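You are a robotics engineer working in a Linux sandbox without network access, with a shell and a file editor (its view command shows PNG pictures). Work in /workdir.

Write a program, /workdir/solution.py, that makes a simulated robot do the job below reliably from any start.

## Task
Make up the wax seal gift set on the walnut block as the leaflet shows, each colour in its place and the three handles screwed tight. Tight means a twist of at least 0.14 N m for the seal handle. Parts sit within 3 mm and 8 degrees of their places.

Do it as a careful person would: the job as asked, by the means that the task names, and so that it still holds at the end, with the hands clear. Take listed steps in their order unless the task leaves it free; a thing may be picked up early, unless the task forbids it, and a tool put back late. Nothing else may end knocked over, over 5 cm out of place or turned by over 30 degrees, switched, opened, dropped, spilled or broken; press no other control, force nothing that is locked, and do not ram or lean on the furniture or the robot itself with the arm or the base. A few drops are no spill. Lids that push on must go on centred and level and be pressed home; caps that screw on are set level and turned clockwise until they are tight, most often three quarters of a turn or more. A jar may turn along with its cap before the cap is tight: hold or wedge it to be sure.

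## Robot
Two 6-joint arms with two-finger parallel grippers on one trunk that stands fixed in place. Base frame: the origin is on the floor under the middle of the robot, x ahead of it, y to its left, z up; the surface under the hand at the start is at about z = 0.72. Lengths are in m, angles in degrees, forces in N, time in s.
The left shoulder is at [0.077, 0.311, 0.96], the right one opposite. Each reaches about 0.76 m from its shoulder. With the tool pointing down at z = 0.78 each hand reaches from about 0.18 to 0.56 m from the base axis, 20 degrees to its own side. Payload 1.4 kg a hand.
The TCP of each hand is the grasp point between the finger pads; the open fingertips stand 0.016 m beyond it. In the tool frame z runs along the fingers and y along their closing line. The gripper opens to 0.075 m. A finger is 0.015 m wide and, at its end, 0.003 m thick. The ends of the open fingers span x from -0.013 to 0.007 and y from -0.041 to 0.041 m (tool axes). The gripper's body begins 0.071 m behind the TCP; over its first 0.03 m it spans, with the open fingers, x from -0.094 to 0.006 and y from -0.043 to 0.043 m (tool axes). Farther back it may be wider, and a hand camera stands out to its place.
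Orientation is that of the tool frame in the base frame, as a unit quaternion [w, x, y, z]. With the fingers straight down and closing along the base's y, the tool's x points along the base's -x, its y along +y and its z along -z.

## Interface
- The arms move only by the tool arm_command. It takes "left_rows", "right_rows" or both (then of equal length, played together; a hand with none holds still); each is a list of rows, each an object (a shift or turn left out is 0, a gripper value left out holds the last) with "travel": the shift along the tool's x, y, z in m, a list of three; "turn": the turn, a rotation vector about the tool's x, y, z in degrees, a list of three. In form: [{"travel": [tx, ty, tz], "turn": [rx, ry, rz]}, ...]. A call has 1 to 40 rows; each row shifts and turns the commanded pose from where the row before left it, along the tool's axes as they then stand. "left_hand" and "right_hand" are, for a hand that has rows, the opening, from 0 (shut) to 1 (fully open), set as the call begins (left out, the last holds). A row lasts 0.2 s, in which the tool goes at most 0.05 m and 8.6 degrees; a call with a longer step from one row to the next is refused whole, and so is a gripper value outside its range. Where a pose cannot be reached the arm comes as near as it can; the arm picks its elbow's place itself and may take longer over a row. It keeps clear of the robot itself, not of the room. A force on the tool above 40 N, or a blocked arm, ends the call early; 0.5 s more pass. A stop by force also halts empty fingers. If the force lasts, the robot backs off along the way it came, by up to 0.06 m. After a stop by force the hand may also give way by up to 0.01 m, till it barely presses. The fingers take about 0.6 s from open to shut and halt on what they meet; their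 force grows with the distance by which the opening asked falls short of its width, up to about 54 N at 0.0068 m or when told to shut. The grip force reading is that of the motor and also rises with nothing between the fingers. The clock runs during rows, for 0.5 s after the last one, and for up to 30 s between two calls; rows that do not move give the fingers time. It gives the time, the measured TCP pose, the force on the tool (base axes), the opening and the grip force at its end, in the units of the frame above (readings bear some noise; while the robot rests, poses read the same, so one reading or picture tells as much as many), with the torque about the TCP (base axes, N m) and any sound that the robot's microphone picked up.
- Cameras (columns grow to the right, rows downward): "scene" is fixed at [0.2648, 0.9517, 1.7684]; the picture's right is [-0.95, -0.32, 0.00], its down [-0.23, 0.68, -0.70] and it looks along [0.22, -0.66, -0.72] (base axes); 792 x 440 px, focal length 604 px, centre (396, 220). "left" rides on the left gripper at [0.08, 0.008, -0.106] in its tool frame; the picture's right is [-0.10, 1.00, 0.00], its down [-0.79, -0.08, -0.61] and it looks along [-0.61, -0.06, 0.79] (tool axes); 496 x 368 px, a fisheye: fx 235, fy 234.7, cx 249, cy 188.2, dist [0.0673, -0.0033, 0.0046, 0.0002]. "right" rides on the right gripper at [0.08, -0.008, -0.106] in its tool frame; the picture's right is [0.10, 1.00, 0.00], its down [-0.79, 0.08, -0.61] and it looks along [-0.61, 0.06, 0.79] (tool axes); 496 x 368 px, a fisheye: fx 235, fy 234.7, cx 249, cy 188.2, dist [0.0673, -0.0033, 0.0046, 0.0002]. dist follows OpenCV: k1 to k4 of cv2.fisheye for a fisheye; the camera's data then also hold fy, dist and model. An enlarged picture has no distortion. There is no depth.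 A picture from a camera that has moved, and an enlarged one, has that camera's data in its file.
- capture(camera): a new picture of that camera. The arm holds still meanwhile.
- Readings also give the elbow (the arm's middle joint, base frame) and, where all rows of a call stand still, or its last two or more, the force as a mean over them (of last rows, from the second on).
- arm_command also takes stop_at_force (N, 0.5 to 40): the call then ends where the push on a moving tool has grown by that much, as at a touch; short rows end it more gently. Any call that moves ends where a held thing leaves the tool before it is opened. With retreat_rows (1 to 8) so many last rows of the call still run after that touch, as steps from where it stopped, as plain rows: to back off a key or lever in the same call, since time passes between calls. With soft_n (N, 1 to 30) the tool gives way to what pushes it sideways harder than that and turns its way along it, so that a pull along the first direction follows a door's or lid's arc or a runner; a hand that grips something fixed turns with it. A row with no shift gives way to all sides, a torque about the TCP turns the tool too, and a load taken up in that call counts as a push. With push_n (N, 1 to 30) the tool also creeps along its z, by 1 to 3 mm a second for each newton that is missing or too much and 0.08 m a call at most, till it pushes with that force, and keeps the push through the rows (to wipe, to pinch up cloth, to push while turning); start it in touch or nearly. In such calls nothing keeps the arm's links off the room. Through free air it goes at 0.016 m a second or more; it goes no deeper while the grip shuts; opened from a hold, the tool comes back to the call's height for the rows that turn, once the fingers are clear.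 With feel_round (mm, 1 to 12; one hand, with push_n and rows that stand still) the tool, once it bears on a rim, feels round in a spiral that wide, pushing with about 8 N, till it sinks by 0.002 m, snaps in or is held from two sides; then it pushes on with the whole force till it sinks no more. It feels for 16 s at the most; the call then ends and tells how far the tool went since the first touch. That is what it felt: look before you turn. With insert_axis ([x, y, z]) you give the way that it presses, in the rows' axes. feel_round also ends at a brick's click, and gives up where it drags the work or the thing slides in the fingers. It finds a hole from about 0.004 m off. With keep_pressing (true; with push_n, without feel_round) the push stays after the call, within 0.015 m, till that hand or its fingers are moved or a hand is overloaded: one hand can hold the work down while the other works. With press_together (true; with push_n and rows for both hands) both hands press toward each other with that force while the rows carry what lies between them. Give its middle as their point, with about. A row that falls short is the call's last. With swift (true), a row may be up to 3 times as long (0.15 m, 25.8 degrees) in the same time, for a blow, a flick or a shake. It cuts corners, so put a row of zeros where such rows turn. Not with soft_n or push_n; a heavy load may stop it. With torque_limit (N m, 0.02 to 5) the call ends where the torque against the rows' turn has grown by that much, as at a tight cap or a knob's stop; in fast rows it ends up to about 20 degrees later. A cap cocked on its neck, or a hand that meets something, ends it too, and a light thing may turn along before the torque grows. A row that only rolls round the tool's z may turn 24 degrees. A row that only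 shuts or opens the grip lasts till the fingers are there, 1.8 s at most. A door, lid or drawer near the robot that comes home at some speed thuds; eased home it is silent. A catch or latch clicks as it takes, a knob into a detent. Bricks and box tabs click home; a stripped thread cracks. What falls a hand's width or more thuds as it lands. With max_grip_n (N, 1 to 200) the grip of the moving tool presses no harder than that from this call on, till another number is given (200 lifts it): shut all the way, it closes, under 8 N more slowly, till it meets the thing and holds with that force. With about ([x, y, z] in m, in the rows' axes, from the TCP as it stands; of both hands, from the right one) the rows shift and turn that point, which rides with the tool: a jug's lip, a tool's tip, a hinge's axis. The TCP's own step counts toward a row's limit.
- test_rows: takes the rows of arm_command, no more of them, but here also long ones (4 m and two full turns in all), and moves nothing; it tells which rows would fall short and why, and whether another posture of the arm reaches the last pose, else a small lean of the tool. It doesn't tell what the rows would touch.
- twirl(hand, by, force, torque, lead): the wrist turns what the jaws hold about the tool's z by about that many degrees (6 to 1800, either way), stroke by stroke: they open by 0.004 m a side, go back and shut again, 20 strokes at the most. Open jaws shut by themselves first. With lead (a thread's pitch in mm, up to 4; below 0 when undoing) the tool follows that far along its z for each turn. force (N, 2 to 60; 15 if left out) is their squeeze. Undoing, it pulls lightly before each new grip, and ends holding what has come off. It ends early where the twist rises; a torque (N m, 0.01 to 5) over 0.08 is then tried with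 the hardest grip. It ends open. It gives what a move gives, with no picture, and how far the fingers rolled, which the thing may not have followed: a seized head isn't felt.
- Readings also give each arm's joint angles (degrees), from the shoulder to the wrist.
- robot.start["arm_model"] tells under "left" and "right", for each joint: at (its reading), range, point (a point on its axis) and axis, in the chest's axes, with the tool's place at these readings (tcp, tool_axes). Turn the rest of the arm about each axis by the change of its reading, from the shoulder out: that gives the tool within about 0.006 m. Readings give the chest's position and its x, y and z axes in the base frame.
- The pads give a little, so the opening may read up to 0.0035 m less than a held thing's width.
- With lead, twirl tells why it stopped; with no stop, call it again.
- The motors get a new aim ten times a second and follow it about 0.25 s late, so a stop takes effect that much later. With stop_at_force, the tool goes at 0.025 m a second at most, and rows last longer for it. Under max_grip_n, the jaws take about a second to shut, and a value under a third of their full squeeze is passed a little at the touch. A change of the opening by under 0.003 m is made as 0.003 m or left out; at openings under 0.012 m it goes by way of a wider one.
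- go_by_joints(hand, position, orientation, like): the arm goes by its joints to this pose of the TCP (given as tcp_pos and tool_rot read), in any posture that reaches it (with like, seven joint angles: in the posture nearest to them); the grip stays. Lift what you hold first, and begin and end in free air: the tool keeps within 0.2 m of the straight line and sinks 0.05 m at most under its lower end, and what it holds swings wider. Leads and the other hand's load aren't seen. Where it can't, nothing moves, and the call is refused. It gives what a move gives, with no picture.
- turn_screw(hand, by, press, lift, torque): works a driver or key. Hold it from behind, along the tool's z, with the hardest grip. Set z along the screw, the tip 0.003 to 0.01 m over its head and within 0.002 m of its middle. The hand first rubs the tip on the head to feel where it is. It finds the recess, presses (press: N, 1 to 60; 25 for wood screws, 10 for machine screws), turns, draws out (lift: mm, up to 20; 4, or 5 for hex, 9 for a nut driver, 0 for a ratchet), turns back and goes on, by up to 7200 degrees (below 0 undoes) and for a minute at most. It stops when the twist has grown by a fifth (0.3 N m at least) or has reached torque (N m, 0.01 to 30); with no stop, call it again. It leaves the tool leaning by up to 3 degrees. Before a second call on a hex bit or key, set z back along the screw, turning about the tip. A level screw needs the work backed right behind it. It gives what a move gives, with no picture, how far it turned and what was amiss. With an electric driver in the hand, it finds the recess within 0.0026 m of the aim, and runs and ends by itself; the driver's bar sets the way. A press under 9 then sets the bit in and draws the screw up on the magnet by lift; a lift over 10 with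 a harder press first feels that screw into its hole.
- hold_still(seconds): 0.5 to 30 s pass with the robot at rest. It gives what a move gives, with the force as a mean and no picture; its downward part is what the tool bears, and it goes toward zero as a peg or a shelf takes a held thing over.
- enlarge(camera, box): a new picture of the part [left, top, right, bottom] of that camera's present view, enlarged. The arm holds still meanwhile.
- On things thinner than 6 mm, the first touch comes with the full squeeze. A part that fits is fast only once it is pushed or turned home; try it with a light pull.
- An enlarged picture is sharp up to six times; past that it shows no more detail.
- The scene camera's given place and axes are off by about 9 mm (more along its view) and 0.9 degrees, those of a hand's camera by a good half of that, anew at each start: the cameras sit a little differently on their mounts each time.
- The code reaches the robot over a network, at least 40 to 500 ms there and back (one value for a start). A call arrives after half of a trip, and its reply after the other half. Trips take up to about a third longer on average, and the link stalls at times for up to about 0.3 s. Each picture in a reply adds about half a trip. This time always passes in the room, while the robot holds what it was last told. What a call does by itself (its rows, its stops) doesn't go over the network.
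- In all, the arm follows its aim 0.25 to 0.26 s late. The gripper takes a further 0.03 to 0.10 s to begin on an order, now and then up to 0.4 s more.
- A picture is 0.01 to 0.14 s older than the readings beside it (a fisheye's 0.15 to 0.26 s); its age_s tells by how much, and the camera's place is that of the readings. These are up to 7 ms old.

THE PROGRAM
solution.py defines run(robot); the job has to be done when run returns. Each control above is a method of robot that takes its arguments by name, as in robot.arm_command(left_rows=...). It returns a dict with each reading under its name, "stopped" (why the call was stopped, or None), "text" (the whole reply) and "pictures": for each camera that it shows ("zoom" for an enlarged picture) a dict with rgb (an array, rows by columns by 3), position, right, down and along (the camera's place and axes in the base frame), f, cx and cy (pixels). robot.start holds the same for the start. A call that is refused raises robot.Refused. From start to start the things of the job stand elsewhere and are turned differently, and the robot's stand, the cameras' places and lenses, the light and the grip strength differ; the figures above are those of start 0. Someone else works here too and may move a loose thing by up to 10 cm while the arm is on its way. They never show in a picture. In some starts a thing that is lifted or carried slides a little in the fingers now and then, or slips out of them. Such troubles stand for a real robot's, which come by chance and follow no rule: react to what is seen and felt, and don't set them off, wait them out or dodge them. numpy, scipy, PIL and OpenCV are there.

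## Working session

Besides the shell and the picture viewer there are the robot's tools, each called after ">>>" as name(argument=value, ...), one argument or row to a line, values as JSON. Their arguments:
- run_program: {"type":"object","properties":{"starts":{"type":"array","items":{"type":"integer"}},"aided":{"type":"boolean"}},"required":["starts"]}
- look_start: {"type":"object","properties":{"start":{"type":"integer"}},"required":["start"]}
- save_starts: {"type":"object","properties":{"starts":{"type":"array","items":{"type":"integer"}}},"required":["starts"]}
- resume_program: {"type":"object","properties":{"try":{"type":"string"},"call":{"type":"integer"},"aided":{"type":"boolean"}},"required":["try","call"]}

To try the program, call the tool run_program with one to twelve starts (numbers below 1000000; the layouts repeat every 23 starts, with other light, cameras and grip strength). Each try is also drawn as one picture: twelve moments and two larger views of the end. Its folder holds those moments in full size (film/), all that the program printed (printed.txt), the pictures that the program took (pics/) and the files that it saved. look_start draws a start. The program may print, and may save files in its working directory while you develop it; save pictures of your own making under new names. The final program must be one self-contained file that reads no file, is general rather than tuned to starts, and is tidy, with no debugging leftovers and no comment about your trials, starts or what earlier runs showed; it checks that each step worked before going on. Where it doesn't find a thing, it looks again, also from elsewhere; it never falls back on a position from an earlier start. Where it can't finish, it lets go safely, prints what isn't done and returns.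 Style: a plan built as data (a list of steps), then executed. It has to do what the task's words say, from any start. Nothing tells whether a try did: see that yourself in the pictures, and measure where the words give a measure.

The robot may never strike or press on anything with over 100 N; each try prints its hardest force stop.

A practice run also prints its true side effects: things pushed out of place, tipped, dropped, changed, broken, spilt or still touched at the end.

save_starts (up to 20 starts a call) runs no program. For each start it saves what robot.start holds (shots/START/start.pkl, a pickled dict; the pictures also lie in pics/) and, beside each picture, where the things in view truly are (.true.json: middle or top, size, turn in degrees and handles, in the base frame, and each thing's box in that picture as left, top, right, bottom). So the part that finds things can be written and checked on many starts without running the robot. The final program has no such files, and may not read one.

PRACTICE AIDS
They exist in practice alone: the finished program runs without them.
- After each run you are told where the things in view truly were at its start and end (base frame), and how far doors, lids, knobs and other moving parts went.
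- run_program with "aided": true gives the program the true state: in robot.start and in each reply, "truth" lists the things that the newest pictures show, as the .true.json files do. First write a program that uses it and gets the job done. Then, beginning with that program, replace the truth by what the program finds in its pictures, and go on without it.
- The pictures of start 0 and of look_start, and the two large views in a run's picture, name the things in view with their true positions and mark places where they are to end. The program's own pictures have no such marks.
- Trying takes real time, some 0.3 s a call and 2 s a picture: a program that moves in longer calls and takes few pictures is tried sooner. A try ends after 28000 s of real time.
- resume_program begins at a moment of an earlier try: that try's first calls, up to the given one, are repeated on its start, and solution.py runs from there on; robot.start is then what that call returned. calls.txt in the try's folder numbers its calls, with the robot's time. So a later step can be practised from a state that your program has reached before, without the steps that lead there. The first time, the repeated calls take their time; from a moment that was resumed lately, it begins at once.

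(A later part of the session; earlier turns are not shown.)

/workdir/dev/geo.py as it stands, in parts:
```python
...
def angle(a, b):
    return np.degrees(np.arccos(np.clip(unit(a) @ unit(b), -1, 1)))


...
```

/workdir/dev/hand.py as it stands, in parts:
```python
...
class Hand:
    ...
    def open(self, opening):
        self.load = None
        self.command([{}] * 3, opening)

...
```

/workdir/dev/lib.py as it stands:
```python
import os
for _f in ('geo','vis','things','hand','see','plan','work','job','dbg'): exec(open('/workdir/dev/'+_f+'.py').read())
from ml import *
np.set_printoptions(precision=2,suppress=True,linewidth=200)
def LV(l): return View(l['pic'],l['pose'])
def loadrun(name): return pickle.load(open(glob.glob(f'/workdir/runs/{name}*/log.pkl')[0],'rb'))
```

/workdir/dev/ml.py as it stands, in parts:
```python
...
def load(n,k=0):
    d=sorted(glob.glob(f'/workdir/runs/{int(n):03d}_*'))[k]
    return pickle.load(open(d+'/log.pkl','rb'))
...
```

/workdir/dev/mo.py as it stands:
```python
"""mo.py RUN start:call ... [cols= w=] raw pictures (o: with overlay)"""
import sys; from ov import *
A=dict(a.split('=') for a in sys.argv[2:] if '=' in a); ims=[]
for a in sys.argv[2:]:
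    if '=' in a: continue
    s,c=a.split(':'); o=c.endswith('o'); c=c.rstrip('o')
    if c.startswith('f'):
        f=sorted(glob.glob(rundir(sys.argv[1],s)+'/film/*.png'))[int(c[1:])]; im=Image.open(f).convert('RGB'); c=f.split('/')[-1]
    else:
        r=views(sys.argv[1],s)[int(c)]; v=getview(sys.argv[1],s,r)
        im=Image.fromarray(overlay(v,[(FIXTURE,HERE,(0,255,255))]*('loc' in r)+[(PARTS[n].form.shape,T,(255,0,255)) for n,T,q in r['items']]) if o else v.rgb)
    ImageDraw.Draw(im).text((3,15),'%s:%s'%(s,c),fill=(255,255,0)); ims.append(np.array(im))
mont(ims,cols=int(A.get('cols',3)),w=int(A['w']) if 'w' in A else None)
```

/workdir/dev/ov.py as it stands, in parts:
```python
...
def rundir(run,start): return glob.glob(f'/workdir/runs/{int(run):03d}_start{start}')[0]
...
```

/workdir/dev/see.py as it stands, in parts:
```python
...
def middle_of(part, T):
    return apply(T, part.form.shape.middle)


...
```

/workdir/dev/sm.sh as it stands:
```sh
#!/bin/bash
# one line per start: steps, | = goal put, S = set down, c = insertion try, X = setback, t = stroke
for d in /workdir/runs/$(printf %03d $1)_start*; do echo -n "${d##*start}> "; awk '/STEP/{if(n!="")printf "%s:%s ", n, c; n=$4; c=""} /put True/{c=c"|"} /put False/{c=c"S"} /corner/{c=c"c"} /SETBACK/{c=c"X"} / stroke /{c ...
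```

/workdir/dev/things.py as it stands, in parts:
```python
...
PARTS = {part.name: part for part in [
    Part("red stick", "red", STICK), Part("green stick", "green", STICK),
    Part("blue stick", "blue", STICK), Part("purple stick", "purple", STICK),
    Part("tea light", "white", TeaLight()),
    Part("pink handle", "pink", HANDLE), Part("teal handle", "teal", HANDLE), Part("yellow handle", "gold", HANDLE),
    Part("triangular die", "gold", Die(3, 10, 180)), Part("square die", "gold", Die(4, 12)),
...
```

>>> run_program(
  starts=[220,221,222,223,224,225,226,227,228,229],
  aided=true,
)

```text
start 220: the program ran to its end; ended at 1712 s after 951 calls; force stops 0; side effects: none; picture: runs/047_start220/film.png
truly, at the start (base frame, m): square seal die middle [0.396, -0.363, 0.737], turned -138.0 degrees; hexagonal seal die middle [0.501, -0.297, 0.741], turned -133.0 degrees; triangular seal die middle [0.499, -0.241, 0.741], turned -157.0 degrees; sealing wax stick middle [0.385, 0.301, 0.735], turned -77.0 degrees; sealing wax stick middle [0.398, 0.261, 0.736], turned -94.0 degrees; sealing wax stick middle [0.557, 0.219, 0.736], turned 28.0 degrees; sealing wax stick middle [0.449, 0.414, 0.726], turned -103.0 degrees; tea light middle [0.612, 0.336, 0.737], turned 18.0 degrees; seal handle middle [0.698, -0.218, 0.732], turned -68.0 degrees; seal handle middle [0.479, -0.367, 0.732], turned -104.0 degrees; seal handle middle [0.439, -0.139, 0.741], turned 137.0 degrees; walnut gift block middle [0.515, 0.025, 0.738], turned -90.0 degrees; seal set kit board middle [0.515, 0.025, 0.732], turned -90.0 degrees
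truly, at the end (base frame, m): square seal die middle [0.552, -0.014, 0.753], turned -3.0 degrees; hexagonal seal die middle [0.552, -0.074, 0.753], turned -155.0 degrees; triangular seal die middle [0.489, -0.014, 0.753], turned -92.0 degrees; sealing wax stick middle [0.517, 0.132, 0.748], turned -90.0 degrees; sealing wax stick middle [0.517, 0.101, 0.748], turned -90.0 degrees; sealing wax stick middle [0.516, 0.071, 0.748], turned 90.0 degrees; sealing wax stick middle [0.517, 0.041, 0.748], turned -90.0 degrees; tea light middle [0.481, -0.072, 0.749], turned -44.0 degrees; seal handle middle [0.552, -0.014, 0.795], turned -14.0 degrees; seal handle middle [0.552, -0.074, 0.795], turned -118.0 degrees; seal handle middle [0.484, -0.014, 0.795], turned -132.0 degrees; round stamp middle [0.46, -0.67, 0.736], turned -90.0 degrees; folded blue t-shirt middle [0.29, -0.747, 0.751], turned -89.0 degrees; folded blue t-shirt middle [0.294, -0.754, 0.73], turned -91.0 degrees
Setback on the way to the teal handle tight on the square die: the teal handle has slipped

start 221: the program ran to its end; ended at 2338 s after 1105 calls; force stops 0; side effects: none; picture: runs/047_start221/film.png
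truly, at the start (base frame, m): square seal die middle [0.437, -0.214, 0.739], turned 137.0 degrees; hexagonal seal die middle [0.665, -0.154, 0.741], turned 123.0 degrees; triangular seal die middle [0.561, -0.265, 0.732], turned -177.0 degrees; sealing wax stick middle [0.426, 0.439, 0.734], turned -84.0 degrees; sealing wax stick middle [0.629, 0.486, 0.736], turned -50.0 degrees; sealing wax stick middle [0.51, 0.509, 0.727], turned 93.0 degrees; sealing wax stick middle [0.459, 0.302, 0.736], turned -173.0 degrees; tea light middle [0.591, 0.29, 0.737], turned 105.0 degrees; seal handle middle [0.46, -0.043, 0.741], turned -87.0 degrees; seal handle middle [0.438, 0.033, 0.736], turned 113.0 degrees; seal handle middle [0.662, -0.08, 0.741], turned -36.0 degrees; folded blue t-shirt middle [0.34, -0.647, 0.751], turned -89.0 degrees; folded blue t-shirt middle [0.344, -0.654, 0.73], turned -91.0 degrees; round stamp middle [0.51, -0.57, 0.736], turned -90.0 degrees
truly, at the end (base frame, m): square seal die middle [0.603, 0.084, 0.753], turned 177.0 degrees; hexagonal seal die middle [0.603, 0.024, 0.753], turned 145.0 degrees; triangular seal die middle [0.54, 0.084, 0.753], turned -92.0 degrees; sealing wax stick middle [0.567, 0.228, 0.748], turned -90.0 degrees; sealing wax stick middle [0.568, 0.199, 0.748], turned -90.0 degrees; sealing wax stick middle [0.567, 0.169, 0.748], turned 90.0 degrees; sealing wax stick middle [0.568, 0.139, 0.748], turned -90.0 degrees; tea light middle [0.531, 0.026, 0.749], turned 83.0 degrees; seal handle middle [0.603, 0.084, 0.795], turned 101.0 degrees; seal handle middle [0.603, 0.024, 0.795], turned -108.0 degrees; seal handle middle [0.535, 0.084, 0.795], turned -167.0 degrees; folded blue t-shirt middle [0.34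, -0.647, 0.751], turned -89.0 degrees; folded blue t-shirt middle [0.344, -0.654, 0.73], turned -91.0 degrees; round stamp middle [0.51, -0.57, 0.736], turned -90.0 degrees
Setback on the way to the yellow handle tight on the triangular die: the yellow handle has slipped

start 222: the program ran to its end; ended at 2106 s after 1053 calls; force stops 0; side effects: none; picture: runs/047_start222/film.png
truly, at the start (base frame, m): square seal die middle [0.651, -0.201, 0.732], turned -79.0 degrees; hexagonal seal die middle [0.439, -0.05, 0.741], turned 39.0 degrees; triangular seal die middle [0.389, -0.139, 0.74], turned -37.0 degrees; sealing wax stick middle [0.587, 0.35, 0.736], turned 99.0 degrees; sealing wax stick middle [0.419, 0.311, 0.736], turned -110.0 degrees; sealing wax stick middle [0.454, 0.409, 0.736], turned 162.0 degrees; sealing wax stick middle [0.561, 0.293, 0.736], turned 71.0 degrees; tea light middle [0.55, 0.472, 0.737], turned -107.0 degrees; seal handle middle [0.649, -0.013, 0.738], turned 22.0 degrees; seal handle middle [0.59, -0.126, 0.743], turned 55.0 degrees; seal handle middle [0.273, -0.262, 0.732], turned -169.0 degrees; walnut gift block middle [0.515, 0.125, 0.738], turned -90.0 degrees; seal set kit board middle [0.515, 0.125, 0.732], turned -90.0 degrees
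truly, at the end (base frame, m): square seal die middle [0.553, 0.086, 0.753], turned -3.0 degrees; hexagonal seal die middle [0.553, 0.026, 0.753], turned -35.0 degrees; triangular seal die middle [0.482, 0.09, 0.753], turned 28.0 degrees; sealing wax stick middle [0.517, 0.231, 0.748], turned 90.0 degrees; sealing wax stick middle [0.517, 0.201, 0.748], turned -90.0 degrees; sealing wax stick middle [0.517, 0.17, 0.748], turned -90.0 degrees; sealing wax stick middle [0.517, 0.141, 0.748], turned 90.0 degrees; tea light middle [0.481, 0.028, 0.749], turned 123.0 degrees; seal handle middle [0.553, 0.086, 0.795], turned -81.0 degrees; seal handle middle [0.553, 0.026, 0.795], turned -111.0 degrees; seal handle middle [0.485, 0.086, 0.795], turned 72.0 degrees; round stamp middle [0.46, -0.57, 0.736], turned -90.0 degrees; folded blue t-shirt middle [0.29, -0.647, 0.751], turned -89.0 degrees; folded blue t-shirt middle [0.294, -0.654, 0.73], turned -91.0 degrees; walnut gift block middle [0.517, 0.126, 0.738], turned -90.0 degrees
Setback on the way to the blue stick in slot 3: the fingers have missed the blue stick
Setback on the way to the tea light in the round pocket: the tea light has slipped
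Setback on the way to the yellow handle tight on the triangular die: the yellow handle has slipped

start 223: the program ran to its end; ended at 1814 s after 1057 calls; force stops 0; side effects: none; picture: runs/047_start223/film.png
truly, at the start (base frame, m): square seal die middle [0.669, 0.001, 0.741], turned 178.0 degrees; hexagonal seal die middle [0.483, -0.119, 0.741], turned 158.0 degrees; triangular seal die middle [0.454, 0.09, 0.741], turned 171.0 degrees; sealing wax stick middle [0.562, 0.358, 0.736], turned 88.0 degrees; sealing wax stick middle [0.679, 0.336, 0.736], turned 12.0 degrees; sealing wax stick middle [0.634, 0.428, 0.736], turned -94.0 degrees; sealing wax stick middle [0.423, 0.22, 0.726], turned 13.0 degrees; tea light middle [0.542, 0.255, 0.737], turned 90.0 degrees; seal handle middle [0.418, -0.24, 0.732], turned -174.0 degrees; seal handle middle [0.508, -0.248, 0.741], turned 170.0 degrees; seal handle middle [0.473, -0.297, 0.739], turned -17.0 degrees; walnut gift block middle [0.565, 0.075, 0.738], turned -90.0 degrees; seal set kit board middle [0.565, 0.075, 0.732], turned -90.0 degrees
truly, at the end (base frame, m): square seal die middle [0.603, 0.034, 0.753], turned 177.0 degrees; hexagonal seal die middle [0.603, -0.026, 0.753], turned -154.0 degrees; triangular seal die middle [0.54, 0.034, 0.753], turned -92.0 degrees; sealing wax stick middle [0.567, 0.179, 0.748], turned 90.0 degrees; sealing wax stick middle [0.568, 0.149, 0.748], turned -90.0 degrees; sealing wax stick middle [0.567, 0.119, 0.748], turned -90.0 degrees; sealing wax stick middle [0.567, 0.089, 0.748], turned 89.0 degrees; tea light middle [0.531, -0.024, 0.749], turned 56.0 degrees; seal handle middle [0.603, 0.034, 0.795], turned 148.0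 degrees; seal handle middle [0.603, -0.026, 0.795], turned -124.0 degrees; seal handle middle [0.535, 0.034, 0.795], turned -159.0 degrees; folded blue t-shirt middle [0.34, -0.697, 0.751], turned -89.0 degrees; folded blue t-shirt middle [0.344, -0.704, 0.73], turned -91.0 degrees; round stamp middle [0.51, -0.62, 0.736], turned -90.0 degrees
Setback on the way to the purple stick in slot 4: the purple stick has slipped

start 224: the program ran to its end; ended at 1757 s after 867 calls; force stops 0; side effects: none; picture: runs/047_start224/film.png
truly, at the start (base frame, m): square seal die middle [0.403, -0.121, 0.741], turned 28.0 degrees; hexagonal seal die middle [0.381, -0.298, 0.732], turned -17.0 degrees; triangular seal die middle [0.458, -0.315, 0.732], turned 100.0 degrees; sealing wax stick middle [0.43, 0.366, 0.736], turned -130.0 degrees; sealing wax stick middle [0.383, 0.151, 0.734], turned 149.0 degrees; sealing wax stick middle [0.508, 0.462, 0.733], turned 132.0 degrees; sealing wax stick middle [0.377, 0.463, 0.727], turned -85.0 degrees; tea light middle [0.611, 0.392, 0.737], turned 40.0 degrees; seal handle middle [0.292, -0.17, 0.732], turned 151.0 degrees; seal handle middle [0.484, -0.187, 0.741], turned -158.0 degrees; seal handle middle [0.655, -0.222, 0.732], turned 87.0 degrees; walnut gift block middle [0.515, 0.075, 0.738], turned -90.0 degrees; seal set kit board middle [0.515, 0.075, 0.732], turned -90.0 degrees
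truly, at the end (base frame, m): square seal die middle [0.552, 0.035, 0.753], turned -2.0 degrees; hexagonal seal die middle [0.552, -0.025, 0.753], turned 85.0 degrees; triangular seal die middle [0.482, 0.03, 0.753], turned 148.0 degrees; sealing wax stick middle [0.516, 0.18, 0.748], turned -90.0 degrees; sealing wax stick middle [0.517, 0.15, 0.748], turned -90.0 degrees; sealing wax stick middle [0.516, 0.12, 0.748], turned 90.0 degrees; sealing wax stick middle [0.517, 0.09, 0.748], turned -90.0 degrees; tea light middle [0.481, -0.023, 0.749], turned -39.0 degrees; seal handle middle [0.552, 0.035, 0.795], turned 41.0 degrees; seal handle middle [0.552, -0.025, 0.795], turned -141.0 degrees; seal handle middle [0.484, 0.035, 0.795], turned 130.0 degrees; round stamp middle [0.46, -0.62, 0.736], turned -90.0 degrees; folded blue t-shirt middle [0.29, -0.697, 0.751], turned -89.0 degrees; folded blue t-shirt middle [0.294, -0.704, 0.73], turned -91.0 degrees

start 225: the program ran to its end; ended at 1565 s after 857 calls; force stops 0; side effects: none; picture: runs/047_start225/film.png
truly, at the start (base frame, m): square seal die middle [0.381, 0.0, 0.736], turned -7.0 degrees; hexagonal seal die middle [0.65, -0.05, 0.732], turned -88.0 degrees; triangular seal die middle [0.649, -0.263, 0.732], turned 56.0 degrees; sealing wax stick middle [0.377, 0.298, 0.727], turned -9.0 degrees; sealing wax stick middle [0.465, 0.265, 0.736], turned -94.0 degrees; sealing wax stick middle [0.452, 0.453, 0.735], turned 146.0 degrees; sealing wax stick middle [0.504, 0.348, 0.736], turned 150.0 degrees; tea light middle [0.61, 0.314, 0.737], turned -49.0 degrees; seal handle middle [0.516, -0.241, 0.745], turned 177.0 degrees; seal handle middle [0.429,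 -0.134, 0.741], turned -162.0 degrees; seal handle middle [0.524, -0.199, 0.743], turned 168.0 degrees; folded blue t-shirt middle [0.29, -0.697, 0.751], turned -89.0 degrees; round stamp middle [0.46, -0.62, 0.736], turned -90.0 degrees; folded blue t-shirt middle [0.294, -0.704, 0.73], turned -91.0 degrees; walnut gift block middle [0.515, 0.075, 0.738], turned -90.0 degrees; seal set kit board middle [0.515, 0.075, 0.732], turned -90.0 degrees
truly, at the end (base frame, m): square seal die middle [0.552, 0.035, 0.753], turned -93.0 degrees; hexagonal seal die middle [0.552, -0.025, 0.753], turned -95.0 degrees; triangular seal die middle [0.482, 0.031, 0.753], turned 148.0 degrees; sealing wax stick middle [0.516, 0.18, 0.748], turned -90.0 degrees; sealing wax stick middle [0.517, 0.151, 0.748], turned -90.0 degrees; sealing wax stick middle [0.518, 0.121, 0.748], turned 90.0 degrees; sealing wax stick middle [0.517, 0.091, 0.748], turned 90.0 degrees; tea light middle [0.481, -0.023, 0.749], turned -119.0 degrees; seal handle middle [0.552, 0.035, 0.795], turned -134.0 degrees; seal handle middle [0.552, -0.025, 0.795], turned -151.0 degrees; seal handle middle [0.484, 0.035, 0.795], turned 154.0 degrees; round stamp middle [0.46, -0.62, 0.736], turned -90.0 degrees; folded blue t-shirt middle [0.29, -0.697, 0.751], turned -89.0 degrees; folded blue t-shirt middle [0.294, -0.704, 0.73], turned -91.0 degrees

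start 226: the program ran to its end; ended at 2267 s after 1068 calls; force stops 0; side effects: none; picture: runs/047_start226/film.png
truly, at the start (base frame, m): square seal die middle [0.429, -0.091, 0.732], turned -104.0 degrees; hexagonal seal die middle [0.683, -0.186, 0.741], turned -75.0 degrees; triangular seal die middle [0.477, -0.23, 0.741], turned -89.0 degrees; sealing wax stick middle [0.605, 0.468, 0.733], turned 164.0 degrees; sealing wax stick middle [0.551, 0.271, 0.736], turned 77.0 degrees; sealing wax stick middle [0.548, 0.457, 0.735], turned 174.0 degrees; sealing wax stick middle [0.572, 0.333, 0.736], turned 88.0 degrees; tea light middle [0.637, 0.275, 0.737], turned 20.0 degrees; seal handle middle [0.577, -0.123, 0.745], turned -141.0 degrees; seal handle middle [0.392, 0.048, 0.732], turned 22.0 degrees; seal handle middle [0.488, -0.303, 0.736], turned -51.0 degrees; walnut gift block middle [0.565, 0.075, 0.738], turned -90.0 degrees; seal set kit board middle [0.565, 0.075, 0.732], turned -90.0 degrees
truly, at the end (base frame, m): square seal die middle [0.603, 0.035, 0.753], turned -93.0 degrees; hexagonal seal die middle [0.603, -0.025, 0.753], turned -34.0 degrees; triangular seal die middle [0.54, 0.035, 0.753], turned -92.0 degrees; sealing wax stick middle [0.568, 0.18, 0.748], turned 90.0 degrees; sealing wax stick middle [0.568, 0.151, 0.748], turned 90.0 degrees; sealing wax stick middle [0.568, 0.12, 0.748], turned 90.0 degrees; sealing wax stick middle [0.568, 0.09, 0.748], turned 90.0 degrees; tea light middle [0.532, -0.022, 0.749], turned -22.0 degrees; seal handle middle [0.603, 0.035, 0.795], turned -112.0 degrees; seal handle middle [0.603, -0.025, 0.795], turned -174.0 degrees; seal handle middle [0.535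, 0.035, 0.795], turned -126.0 degrees; folded blue t-shirt middle [0.34, -0.697, 0.751], turned -89.0 degrees; folded blue t-shirt middle [0.344, -0.704, 0.73], turned -91.0 degrees; round stamp middle [0.51, -0.62, 0.736], turned -90.0 degrees

start 227: the program ran to its end; ended at 1831 s after 855 calls; force stops 0; side effects: none; picture: runs/047_start227/film.png
truly, at the start (base frame, m): square seal die middle [0.379, -0.369, 0.732], turned 26.0 degrees; hexagonal seal die middle [0.386, -0.127, 0.738], turned 125.0 degrees; triangular seal die middle [0.525, -0.136, 0.741], turned 180.0 degrees; sealing wax stick middle [0.599, 0.271, 0.736], turned -126.0 degrees; sealing wax stick middle [0.401, 0.157, 0.736], turned -9.0 degrees; sealing wax stick middle [0.399, 0.327, 0.736], turned 70.0 degrees; sealing wax stick middle [0.485, 0.269, 0.736], turned 87.0 degrees; tea light middle [0.398, 0.414, 0.728], turned -69.0 degrees; seal handle middle [0.645, -0.144, 0.738], turned -24.0 degrees; seal handle middle [0.365, -0.282, 0.732], turned 172.0 degrees; seal handle middle [0.602, -0.224, 0.741], turned 24.0 degrees; walnut gift block middle [0.515, 0.025, 0.738], turned -90.0 degrees; seal set kit board middle [0.515, 0.025, 0.732], turned -90.0 degrees
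truly, at the end (base frame, m): square seal die middle [0.553, -0.014, 0.753], turned -3.0 degrees; hexagonal seal die middle [0.553, -0.074, 0.753], turned -94.0 degrees; triangular seal die middle [0.49, -0.014, 0.753], turned -92.0 degrees; sealing wax stick middle [0.517, 0.131, 0.748], turned -90.0 degrees; sealing wax stick middle [0.517, 0.102, 0.748], turned 90.0 degrees; sealing wax stick middle [0.517, 0.071, 0.748], turned 90.0 degrees; sealing wax stick middle [0.518, 0.041, 0.748], turned 90.0 degrees; tea light middle [0.481, -0.072, 0.749], turned 128.0 degrees; seal handle middle [0.553, -0.014, 0.795], turned -121.0 degrees; seal handle middle [0.553, -0.074, 0.795], turned 111.0 degrees; seal handle middle [0.485, -0.014, 0.795], turned -136.0 degrees; round stamp middle [0.46, -0.67, 0.736], turned -90.0 degrees; folded blue t-shirt middle [0.29, -0.747, 0.751], turned -89.0 degrees; folded blue t-shirt middle [0.294, -0.754, 0.73], turned -91.0 degrees

start 228: the program ran to its end; ended at 990 s after 593 calls; force stops 0; side effects: none; picture: runs/047_start228/film.png
truly, at the start (base frame, m): square seal die middle [0.379, -0.146, 0.736], turned -85.0 degrees; hexagonal seal die middle [0.645, -0.264, 0.738], turned -84.0 degrees; triangular seal die middle [0.509, -0.373, 0.741], turned 92.0 degrees; sealing wax stick middle [0.377, 0.215, 0.734], turned 123.0 degrees; sealing wax stick middle [0.418, 0.313, 0.727], turned 89.0 degrees; sealing wax stick middle [0.549, 0.169, 0.736], turned 7.0 degrees; sealing wax stick middle [0.384, -0.054, 0.734], turned -25.0 degrees; tea light middle [0.38, 0.026, 0.733], turned -3.0 degrees; seal handle middle [0.336, -0.343, 0.732], turned -10.0 degrees; seal handle middle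 [0.531, -0.251, 0.744], turned -119.0 degrees; seal handle middle [0.632, -0.118, 0.743], turned -54.0 degrees; walnut gift block middle [0.515, -0.075, 0.738], turned -90.0 degrees; seal set kit board middle [0.515, -0.075, 0.732], turned -90.0 degrees
truly, at the end (base frame, m): square seal die middle [0.552, -0.114, 0.753], turned 177.0 degrees; hexagonal seal die middle [0.646, -0.264, 0.737], turned -87.0 degrees; triangular seal die middle [0.482, -0.118, 0.753], turned 150.0 degrees; sealing wax stick middle [0.515, 0.03, 0.748], turned 90.0 degrees; sealing wax stick middle [0.517, 0.001, 0.748], turned 90.0 degrees; sealing wax stick middle [0.516, -0.03, 0.748], turned 90.0 degrees; sealing wax stick middle [0.517, -0.059, 0.748], turned -90.0 degrees; tea light middle [0.481, -0.173, 0.749], turned -26.0 degrees; seal handle middle [0.552, -0.114, 0.795], turned -151.0 degrees; seal handle middle [0.531, -0.251, 0.743], turned -115.0 degrees; seal handle middle [0.3, -0.231, 0.732], turned -29.0 degrees; walnut gift block middle [0.516, -0.074, 0.738], turned -90.0 degrees; seal set kit board middle [0.515, -0.075, 0.732], turned -90.0 degrees; seal set leaflet middle [0.857, 0.14, 0.853], turned -109.0 degrees
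truly, parts that move: embossing roller carrier plate slides from 0 (shut) to 250 (open) mm: 0 at the start, 0 to 0 on the way, 0 at the end
Setback on the way to the tea light in the round pocket: the tea light has slipped
Setback on the way to the square die in the square pocket: not in place: square die
Setback on the way to the hexagonal die in the hexagonal pocket: there is no way to grip the hexagonal die
Setback on the way to the hexagonal die in the hexagonal pocket: there is no way to grip the hexagonal die
Setback on the way to the hexagonal die in the hexagonal pocket: there is no way to grip the hexagonal die
Setback on the way to the hexagonal die in the hexagonal pocket: there is no way to grip the hexagonal die
Setback on the way to the hexagonal die in the hexagonal pocket: there is no way to grip the hexagonal die
Setback on the way to the hexagonal die in the hexagonal pocket: there is no way to grip the hexagonal die
Setback on the way to the hexagonal die in the hexagonal pocket: there is no way to grip the hexagonal die
Setback on the way to the hexagonal die in the hexagonal pocket: there is no way to grip the hexagonal die
Setback on the way to the teal handle tight on the square die: the teal handle has slipped
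Setback on the way to the pink handle tight on the hexagonal die: the hexagonal die is not in its pocket
Setback on the way to the pink handle tight on the hexagonal die: the hexagonal die is not in its pocket
dev limit on setbacks

start 229: the program ran to its end; ended at 1733 s after 901 calls; force stops 0; side effects: none; picture: runs/047_start229/film.png
truly, at the start (base frame, m): square seal die middle [0.644, -0.204, 0.739], turned 54.0 degrees; hexagonal seal die middle [0.65, -0.374, 0.737], turned 77.0 degrees; triangular seal die middle [0.372, -0.284, 0.734], turned 46.0 degrees; sealing wax stick middle [0.457, 0.232, 0.736], turned -33.0 degrees; sealing wax stick middle [0.538, 0.226, 0.736], turned -23.0 degrees; sealing wax stick middle [0.452, 0.354, 0.727], turned 88.0 degrees; sealing wax stick middle [0.381, 0.069, 0.734], turned -132.0 degrees; tea light middle [0.609, 0.295, 0.737], turned 23.0 degrees; seal handle middle [0.489, -0.251, 0.741], turned 176.0 degrees; seal handle middle [0.386, -0.173, 0.736], turned -177.0 degrees; seal handle middle [0.309, -0.096, 0.732], turned -158.0 degrees; walnut gift block middle [0.515, -0.025, 0.738], turned -90.0 degrees; seal set kit board middle [0.515, -0.025, 0.732], turned -90.0 degrees; embossing roller carrier plate middle [0.66, 0.765, 0.865], slid to 0.0 (shut 0.0, open 0.25)
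truly, at the end (base frame, m): square seal die middle [0.552, -0.064, 0.753], turned 87.0 degrees; hexagonal seal die middle [0.552, -0.124, 0.753], turned 145.0 degrees; triangular seal die middle [0.482, -0.068, 0.753], turned 148.0 degrees; sealing wax stick middle [0.517, 0.081, 0.748], turned -90.0 degrees; sealing wax stick middle [0.516, 0.051, 0.748], turned -90.0 degrees; sealing wax stick middle [0.517, 0.021, 0.748], turned 90.0 degrees; sealing wax stick middle [0.517, -0.008, 0.748], turned 90.0 degrees; tea light middle [0.481, -0.122, 0.749], turned -90.0 degrees; seal handle middle [0.552, -0.064, 0.795], turned -108.0 degrees; seal handle middle [0.552, -0.124, 0.795], turned -130.0 degrees; seal handle middle [0.484, -0.064, 0.795], turned 100.0 degrees; round stamp middle [0.46, -0.72, 0.736], turned -90.0 degrees; folded blue t-shirt middle [0.29, -0.797, 0.751], turned -89.0 degrees; folded blue t-shirt middle [0.294, -0.804, 0.73], turned -91.0 degrees
truly, parts that move: embossing roller carrier plate slides from 0 (shut) to 250 (open) mm: 0 at the start, 0 to 0 on the way, 0 at the end
```

```bash
cd /workdir/dev && ./sm.sh 47; f=../runs/047_start228/trace.txt; a=$(grep -n "STEP 9" $f | head -1 | cut -d: -f1); sed -n "${a},+28p" $f | grep -v -E "anchor|settle| lag " | cut -c1-220; grep -E "hexagonal" $f | grep see | head -6 | cut -c1-250
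```

```text
220> 2:|ccc 3:|c 4:|c 5:S|c 7:|c 8:|c 9:|c 10:|c 13:SXX 13:|cT 14:S|cT 15:S|ccT [951 1712 END cpu 144 rss 337]
221> 2:|c 3:|c 4:|c 5:|c 7:|c 8:S|c 9:|cc 10:|c 13:S|ccT 14:S|cT 15:S|X 15:|ccT [1105 2338 END cpu 140 rss 295]
222> 2:|c 3:|c 4:X 4:S|c 5:|c 7:|XX 7:|c 8:|c 9:|c 10:|c 12:S 13:|cT 14:S|cT 15:XX 15:|ccT [1053 2105 END cpu 153 rss 324]
223> 2:|c 3:S|c 4:|c 5:S|X 5:|c 7:|c 8:|c 9:|cc 10:|cc 13:|ccT 14:|cT 15:|ccT [1057 1814 END cpu 126 rss 317]
224> 2:|c 3:|c 4:|c 5:|c 7:|c 8:|c 9:|c 10:|cc 13:S|ccT 14:|ccT 15:|cT [867 1757 END cpu 111 rss 300]
225> 2:|c 3:|c 4:|c 5:|c 7:|c 8:|c 9:|cc 10:|cc 13:S|ccT 14:|cT 15:|cT [857 1564 END cpu 106 rss 308]
226> 2:|c 3:|c 4:|c 5:|c 7:|c 8:|c 9:|ccccccc 10:|c 13:S|ccT 14:S|ccT 15:S|cT [1068 2267 END cpu 139 rss 319]
227> 2:|c 3:|c 4:|c 5:|c 7:|c 8:|c 9:|c 10:|c 13:S|cT 14:|cT 15:S|cT [855 1831 END cpu 115 rss 306]
228> 2:|c 3:|c 4:|c 5:|c 7:|XX 7:|c 8:|cX 8:|c 9:X 9:X 9:X 9:X 9:X 9:X 9:X 9:X 10:|c 12:S 13:|X 13:|cT 14:X 14:X 14:X [593  990 END cpu 131 rss 302]
229> 2:|c 3:|c 4:|c 5:|c 7:|c 8:S|c 9:|c 10:|c 13:|cT 14:S|cT 15:S|cT [901 1733 END cpu 120 rss 330]
310  468 STEP 9 the hexagonal die in the hexagonal pocket cpu 71
313  472    board q0.79 [0.2 0.1 0. ] [-0.8  1.7 -0.1]
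313  472    see hexagonal 0.58 [ 130 -189  -10] t30 TRUE[0 0 0] t30
313  472  take left  cost inf w8 open17 lean46 roll-23 skew0 room-57
313  472 SETBACK there is no way to grip the hexagonal die
313  472 RECOVER 
317  482 STEP 9 the hexagonal die in the hexagonal pocket cpu 76
320  485    board q0.80 [ 0.3  0.1 -0. ] [-0.9  1.9 -0. ]
320  485    see hexagonal 0.57 [ 130 -189  -10] t30 TRUE[0 0 0] t30
320  485  take left  cost inf w8 open17 lean46 roll-24 skew0 room-57
320  485 SETBACK there is no way to grip the hexagonal die
320  485 RECOVER 
323  494 STEP 9 the hexagonal die in the hexagonal pocket cpu 80
326  497    board q0.79 [0.2 0.2 0. ] [-1.2  1.9 -0.4]
326  497    see hexagonal 0.58 [ 130 -189  -10] t30 TRUE[0 0 0] t30
326  497  take left  cost inf w8 open17 lean31 roll3 skew0 room-154
326  497 SETBACK there is no way to grip the hexagonal die
326  497 RECOVER 
329  505 STEP 9 the hexagonal die in the hexagonal pocket cpu 84
333  509    board q0.80 [0.2 0.2 0. ] [-1.1  2.1 -0.2]
333  509    see hexagonal 0.58 [ 130 -189  -10] t30 TRUE[0 0 0] t30
333  509  take left  cost inf w8 open17 lean31 roll3 skew0 room-155
333  509 SETBACK there is no way to grip the hexagonal die
333  509 RECOVER 
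336  517 STEP 9 the hexagonal die in the hexagonal pocket cpu 88
339  520    board q0.80 [0.2 0.2 0. ] [-1.3  1.7 -0.5]
339  520    see hexagonal 0.58 [ 130 -189  -10] t30 TRUE[0 0 0] t30
339  520  take left  cost inf w8 open17 lean31 roll3 skew0 room-154
 66  126    see pink hand 0.75 [  17 -176   -4] t94; yellow ha 0.75 [118 -42  -6] t110; hexagonal 0.63 [ 130 -189  -10] t29; hexagonal 0.30 [   4 -290   -5] t87
313  472    see hexagonal 0.58 [ 130 -189  -10] t30 TRUE[0 0 0] t30
320  485    see hexagonal 0.57 [ 130 -189  -10] t30 TRUE[0 0 0] t30
326  497    see hexagonal 0.58 [ 130 -189  -10] t30 TRUE[0 0 0] t30
333  509    see hexagonal 0.58 [ 130 -189  -10] t30 TRUE[0 0 0] t30
339  520    see hexagonal 0.58 [ 130 -189  -10] t30 TRUE[0 0 0] t30
```

```bash
cd /workdir/dev && python3 mo.py 47 228:313o 228:66o cols=2 w=600; sed -n 120,160p tr.py; for r in ../runs/04[0-9]_start*; do s=${r##*start}; if [ $((s%23)) = 21 ] && [ -f $r/trace.txt ]; then echo $r; a=$(grep -n "STEP 9" $r/trace.txt | head -1 | cut -d: -f1); sed -n "${a},+12p" $r/trace.txt | grep -E "see|take|RAKE|shut" | cut -c1-170; fi; done
```

```text
        S = pickle.loads(base64.b64decode(RESUME))
        if i < S["step"] and not _T.get("resumed"): return True
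        if i == S["step"] and not _T.get("resumed"):
            _T["resumed"] = True; _T["calls"] += S["call"]
            for h, d in zip(bench.hands, S["hands"]): h.__dict__.update(d)
            bench.sightings = [Sighting(PARTS[n], *r) for n, *r in S["sightings"]]; bench.placed = S["placed"]
    if STEPS and i not in STEPS: return True
    note("STEP", i, step.aim, "cpu %.0f" % (time.process_time() - _T["t0"])); _T["marks"].append(dict(_state(bench), step=i, call=_T["calls"]))
    return _attempt(bench, step, *a, **k)
_run = run
def run(robot):
    try: _run(Recorder(robot))
    except _Enough: print("dev limit on setbacks")
    except Exception: note("CRASH", traceback.format_exc()); raise
    finally:
        note("END cpu %.0f rss %d" % (time.process_time() - _T["t0"], __import__("resource").getrusage(0).ru_maxrss / 1024)); pickle.dump(dict(views=_T["views"], marks=_T["marks"], settles=_T.get("settles")), open("log.pkl", "wb"))
../runs/040_start113
273  486    see hexagonal 0.58 [ 130 -189  -10] t30 TRUE[0 0 0] t30
273  486  take right  cost 0.5 w8 open17 lean30 roll-3 skew0 room42
276  493    see hexagonal 0.46 [ 128 -189  -11] t38 TRUE[2 0 1] t30; triangula 0.23 [  37 -192    6] t23
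276  493  take right  cost -0.9 w8 open17 lean32 roll-3 skew0 room48
282  505   shut w6.3 g49.5 F [-0.8, 0.3, -0.3]
../runs/040_start90
248  385    see hexagonal 0.51 [ 130 -189  -10] t30 TRUE[0 0 0] t30
248  385  take right  cost 0.5 w8 open17 lean30 roll-3 skew0 room41
251  390    see hexagonal 0.51 [ 130 -189  -10] t30 TRUE[0 0 0] t30; triangula 0.34 [  43 -189   -3] t97
251  390  take right  cost -1.0 w8 open17 lean30 roll-3 skew0 room41
257  399   shut w6.5 g49.3 F [4.1, 0.8, 2.1]
../runs/044_start113
265  457    see hexagonal 0.58 [ 130 -189  -10] t30 TRUE[0 0 0] t30
265  457  take right  cost 0.5 w8 open17 lean31 roll-3 skew0 room42
268  465    see hexagonal 0.74 [ 156 -243  -15] t0 TRUE[ 0 -1 -1] t0; triangula 0.24 [  43 -189   -3] t96
268  465  take right  cost 0.6 w8 open17 lean30 roll0 skew0 room26
271  470    see hexagonal 0.76 [ 156 -246  -16] t0 TRUE[0 2 0] t0
271  470  take right  cost -2.4 w8 open17 lean30 roll0 skew0 room25
../runs/047_start228
313  472    see hexagonal 0.58 [ 130 -189  -10] t30 TRUE[0 0 0] t30
313  472  take left  cost inf w8 open17 lean46 roll-23 skew0 room-57
320  485    see hexagonal 0.57 [ 130 -189  -10] t30 TRUE[0 0 0] t30
320  485  take left  cost inf w8 open17 lean46 roll-24 skew0 room-57
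```

View /tmp/m.png

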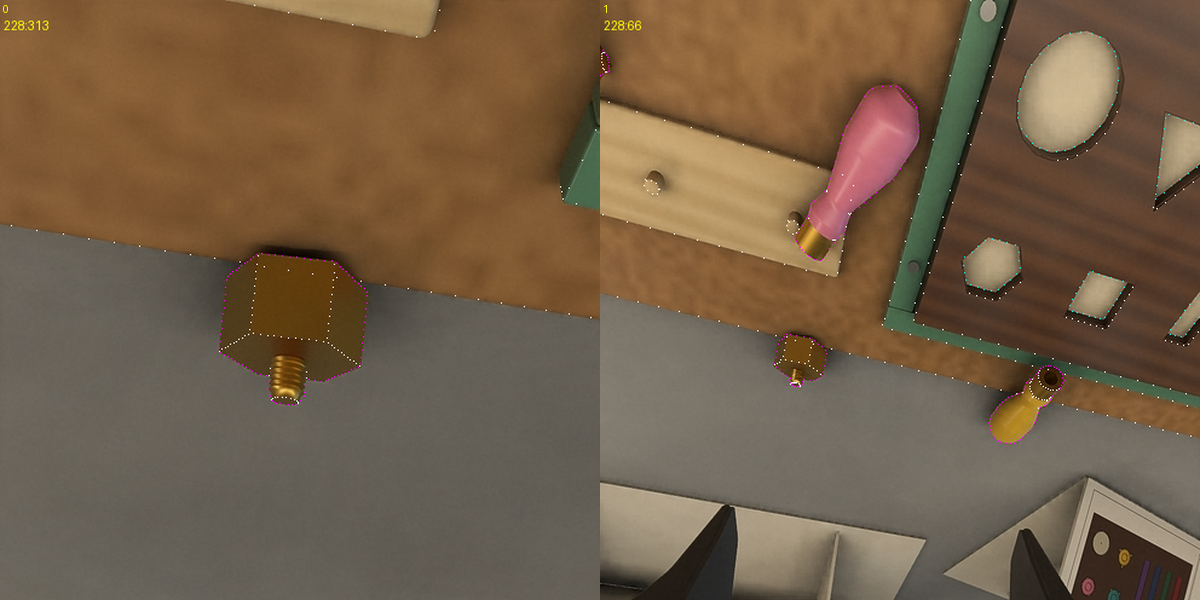

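```bash
cd /workdir/dev && cat > c104.py <<'E'
from ov import *
L=pickle.load(open(rundir(47,228)+'/log.pkl','rb'))
for m in L['marks']:
    if m['step'] in(7,8,9,10) and m['call']<330:
        print('step',m['step'],m['call'],list(m['placed']))
        for n,T,q,d in m['sightings']: print('    ',n,(middle_of(PARTS[n],T)*1000).round(),'t%.0f q%.2f d%.2f'%(angle(T[:3,2],Z),q,d))
E
OMP_NUM_THREADS=1 python3 c104.py; f=../runs/047_start228/trace.txt; a=$(grep -n "STEP 8" $f | head -1 | cut -d: -f1); b=$(grep -n "STEP 9" $f | head -1 | cut -d: -f1); sed -n "${a},${b}p" $f | grep -v -E "anchor|settle| lag |loc q|board q" | cut -c1-230
```

```text
step 7 187 ['red stick', 'green stick', 'blue stick', 'purple stick']
     yellow handle [ 112. -164.    4.] t112 q0.29 d0.52
     teal handle [-180. -268.  -16.] t84 q0.81 d0.35
     triangular die [  -1. -298.   -6.] t1 q0.64 d0.30
     pink handle [  17. -176.   -4.] t94 q0.75 d0.30
     yellow handle [118. -42.  -6.] t110 q0.75 d0.38
     hexagonal die [ 130. -189.  -10.] t29 q0.63 d0.36
     tea light [-135.  103.  -16.] t16 q0.65 d0.24
     triangular die [-135.  -69.   -8.] t32 q0.38 d0.13
step 7 213 ['red stick', 'green stick', 'blue stick', 'purple stick']
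     yellow handle [ 112. -164.    4.] t112 q0.29 d0.52
     teal handle [-180. -268.  -16.] t84 q0.81 d0.35
     triangular die [  -1. -298.   -6.] t1 q0.64 d0.30
     pink handle [  17. -176.   -4.] t94 q0.75 d0.30
     yellow handle [118. -42.  -6.] t110 q0.75 d0.38
     hexagonal die [ 130. -189.  -10.] t29 q0.63 d0.36
     triangular die [-135.  -69.   -8.] t32 q0.38 d0.13
     tea light [-116.   15.   11.] t9 q0.25 d0.30
step 8 240 ['red stick', 'green stick', 'blue stick', 'purple stick', 'tea light']
     yellow handle [ 112. -164.    4.] t112 q0.29 d0.52
     teal handle [-180. -268.  -16.] t84 q0.81 d0.35
     triangular die [  -1. -298.   -6.] t1 q0.64 d0.30
     pink handle [  17. -176.   -4.] t94 q0.75 d0.30
     yellow handle [118. -42.  -6.] t110 q0.75 d0.38
     hexagonal die [ 130. -189.  -10.] t29 q0.63 d0.36
     square die [-136.  -71.  -12.] t24 q0.54 d0.22
step 8 281 ['red stick', 'green stick', 'blue stick', 'purple stick', 'tea light']
     yellow handle [ 112. -164.    4.] t112 q0.29 d0.52
     teal handle [-180. -268.  -16.] t84 q0.81 d0.35
     triangular die [  -1. -298.   -6.] t1 q0.64 d0.30
     pink handle [  17. -176.   -4.] t94 q0.75 d0.30
     yellow handle [118. -42.  -6.] t110 q0.75 d0.38
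     hexagonal die [ 130. -189.  -10.] t29 q0.63 d0.36
     square die [ 36. -40.   6.] t0 q0.25 d0.30
step 9 310 ['red stick', 'green stick', 'blue stick', 'purple stick', 'tea light', 'square die']
     yellow handle [ 112. -164.    4.] t112 q0.29 d0.52
     teal handle [-180. -268.  -16.] t84 q0.81 d0.35
     triangular die [  -1. -298.   -6.] t1 q0.64 d0.30
     pink handle [  17. -176.   -4.] t94 q0.75 d0.30
     hexagonal die [ 130. -189.  -10.] t29 q0.63 d0.36
     yellow handle [118. -43.  -5.] t110 q0.63 d0.26
step 9 317 ['red stick', 'green stick', 'blue stick', 'purple stick', 'tea light', 'square die']
     yellow handle [ 112. -164.    4.] t112 q0.29 d0.52
     teal handle [-180. -268.  -16.] t84 q0.81 d0.35
     triangular die [  -1. -298.   -6.] t1 q0.64 d0.30
     pink handle [  17. -176.   -4.] t94 q0.75 d0.30
     yellow handle [118. -43.  -5.] t110 q0.63 d0.26
     hexagonal die [ 130. -189.  -10.] t30 q0.58 d0.20
step 9 323 ['red stick', 'green stick', 'blue stick', 'purple stick', 'tea light', 'square die']
     yellow handle [ 112. -164.    4.] t112 q0.29 d0.52
     teal handle [-180. -268.  -16.] t84 q0.81 d0.35
     triangular die [  -1. -298.   -6.] t1 q0.64 d0.30
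     pink handle [  17. -176.   -4.] t94 q0.75 d0.30
     yellow handle [118. -43.  -5.] t110 q0.63 d0.26
     hexagonal die [ 130. -189.  -10.] t30 q0.57 d0.20
step 9 329 ['red stick', 'green stick', 'blue stick', 'purple stick', 'tea light', 'square die']
     yellow handle [ 112. -164.    4.] t112 q0.29 d0.52
     teal handle [-180. -268.  -16.] t84 q0.81 d0.35
     triangular die [  -1. -298.   -6.] t1 q0.64 d0.30
     pink handle [  17. -176.   -4.] t94 q0.75 d0.30
     yellow handle [118. -43.  -5.] t110 q0.63 d0.26
     hexagonal die [ 130. -189.  -10.] t30 q0.58 d0.20
240  367 STEP 8 the square die in the square pocket cpu 57
243  373    see square di 0.74 [-136  -71  -11] t24 TRUE[ 0  0 -1] t24
243  373  take right  cost 1.1 w8 open17 lean15 roll6 skew0 room19
246  379    see square di 0.67 [-136  -71  -11] t33 TRUE[ 0  0 -1] t24
246  379  take right  cost -0.3 w8 open17 lean14 roll7 skew0 room19
251  386   shut w6.3 g50.9 F [0.3, 1.1, 3.7]
254  389    fit square die q0.67 at [-128.2  -67.7   22.9] t42.8 moved [ 2.3 -9.   1. ] [-1.9 -0.8  0.2] TRUE[ 0  0 -2] t23
254  389  put True [ 36.  -40.   -6.8] r[ -0.  -0. -90.]
258  398    fit square die q0.65 at [ 35.2 -43.9  20.1] t2.4 moved [ 0.1 -0.   0.4] [-0.3 -0.   1.6] TRUE[-1  4  2] t18
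261  401    fit square die q0.62 at [ 33.7 -43.2   6.7] t2.1 moved [-0.2 -0.5  0.1] [0.  0.  1.9] TRUE[0 4 0] t19
263  405   pressed [1.6 3.2 9. ] [ 1.7  0.  -0.4] F [-5.2, -1.8, 4.2] M [-0.04, 0.03, 0.02] w6.3
264  405    fit square die q0.63 at [ 35.  -33.7  -7.2] t13.4 moved [11.1  3.7 -0.5] [-0.2  0.7 -4.3] TRUE[-2  1  8] t15
264  405   corner 3.1
269  410    fit square die q0.84 at [ 33.2 -34.6  -4.9] t2.5 moved [-0.3 -2.5 -2.8] [-3.3  5.5  1.9] TRUE[-1  3  4] t0
269  410  sits square die False 7.3
272  420    fit square die q0.23 at [ 35.8 -41.3  -6.1] t4.7 moved [ 3.7 -2.9 -1.6] [-0.9 -2.1  0.6] TRUE[-3 10  6] t0
272  420  sits square die False 7.3
275  423    fit square die q0.33 at [ 34.2 -39.   -4.5] t5.1 moved [-2.3 -4.5 -3.1] [-2.8  1.5  2.3] TRUE[-1  6  4] t0
275  423  sits square die False 4.7
278  429    fit square die q0.23 at [ 36.4 -41.1  -6. ] t3.6 moved [-0.2 -3.6 -2.7] [-0.4 -1.1  0.8] TRUE[-4  9  5] t0
278  429  sits square die False 4.7
278  429 SETBACK not in place: square die
278  429 RECOVER 
281  434 STEP 8 the square die in the square pocket cpu 63
284  438    see square di 0.57 [ 32 -33  13] t1 TRUE[ 0  1 -1] t0; yellow ha 0.68 [118 -42  -6] t110 TRUE[-1 -1  0] t111
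284  438  take right  cost 0.0 w8 open17 lean21 roll0 skew0 room46
287  444    see square di 0.58 [ 31 -32  13] t1 TRUE[ 1  0 -1] t0; yellow ha 0.63 [118 -43  -5] t110 TRUE[-1  0 -1] t111
287  444  take right  cost -1.5 w8 open17 lean21 roll0 skew0 room46
293  454   shut w6.3 g50.9 F [0.4, 0.4, 1.7]
297  457    fit square die q0.69 at [ 30.7 -32.5  40.7] t0.4 moved [-0.5  0.5 -0.1] [-2.  -0.5 -1.4] TRUE[1 0 0] t0
297  457  put True [ 36.  -40.   -6.8] r[ 0.  0. 90.]
300  460    fit square die q0.70 at [ 35.6 -40.   28.2] t0.6 moved [ 0.1 -0.2  0.1] [-0.1 -0.   0.1] TRUE[ 0  0 -1] t0
303  462    fit square die q0.76 at [ 36.7 -40.1   6.2] t0.2 moved [ 0.1 -0.1 -0.1] [-0.1  0.   0.1] TRUE[ 1  0 -1] t1
305  465   pressed [-0.7  0.4  2.7] [ 0.   0.2 -0.2] F [-0.5, -0.7, 3.2] M [-0.08, 0.04, -0.02] w6.3
306  465    fit square die q0.79 at [ 35.7 -39.5  -6.2] t0.4 moved [ 0.2 -0.5 -0. ] [ 0.1 -0.   0. ] TRUE[0 1 0] t0
306  465   corner 0.7
310  468    fit square die q0.72 at [ 35.8 -39.6  -6. ] t0.6 moved [-0.  -0.6 -0.2] [-0.3  0.4  0.8] TRUE[ 0  1 -1] t0
310  468  sits square die True 0.7
310  468 STEP 9 the hexagonal die in the hexagonal pocket cpu 71
```

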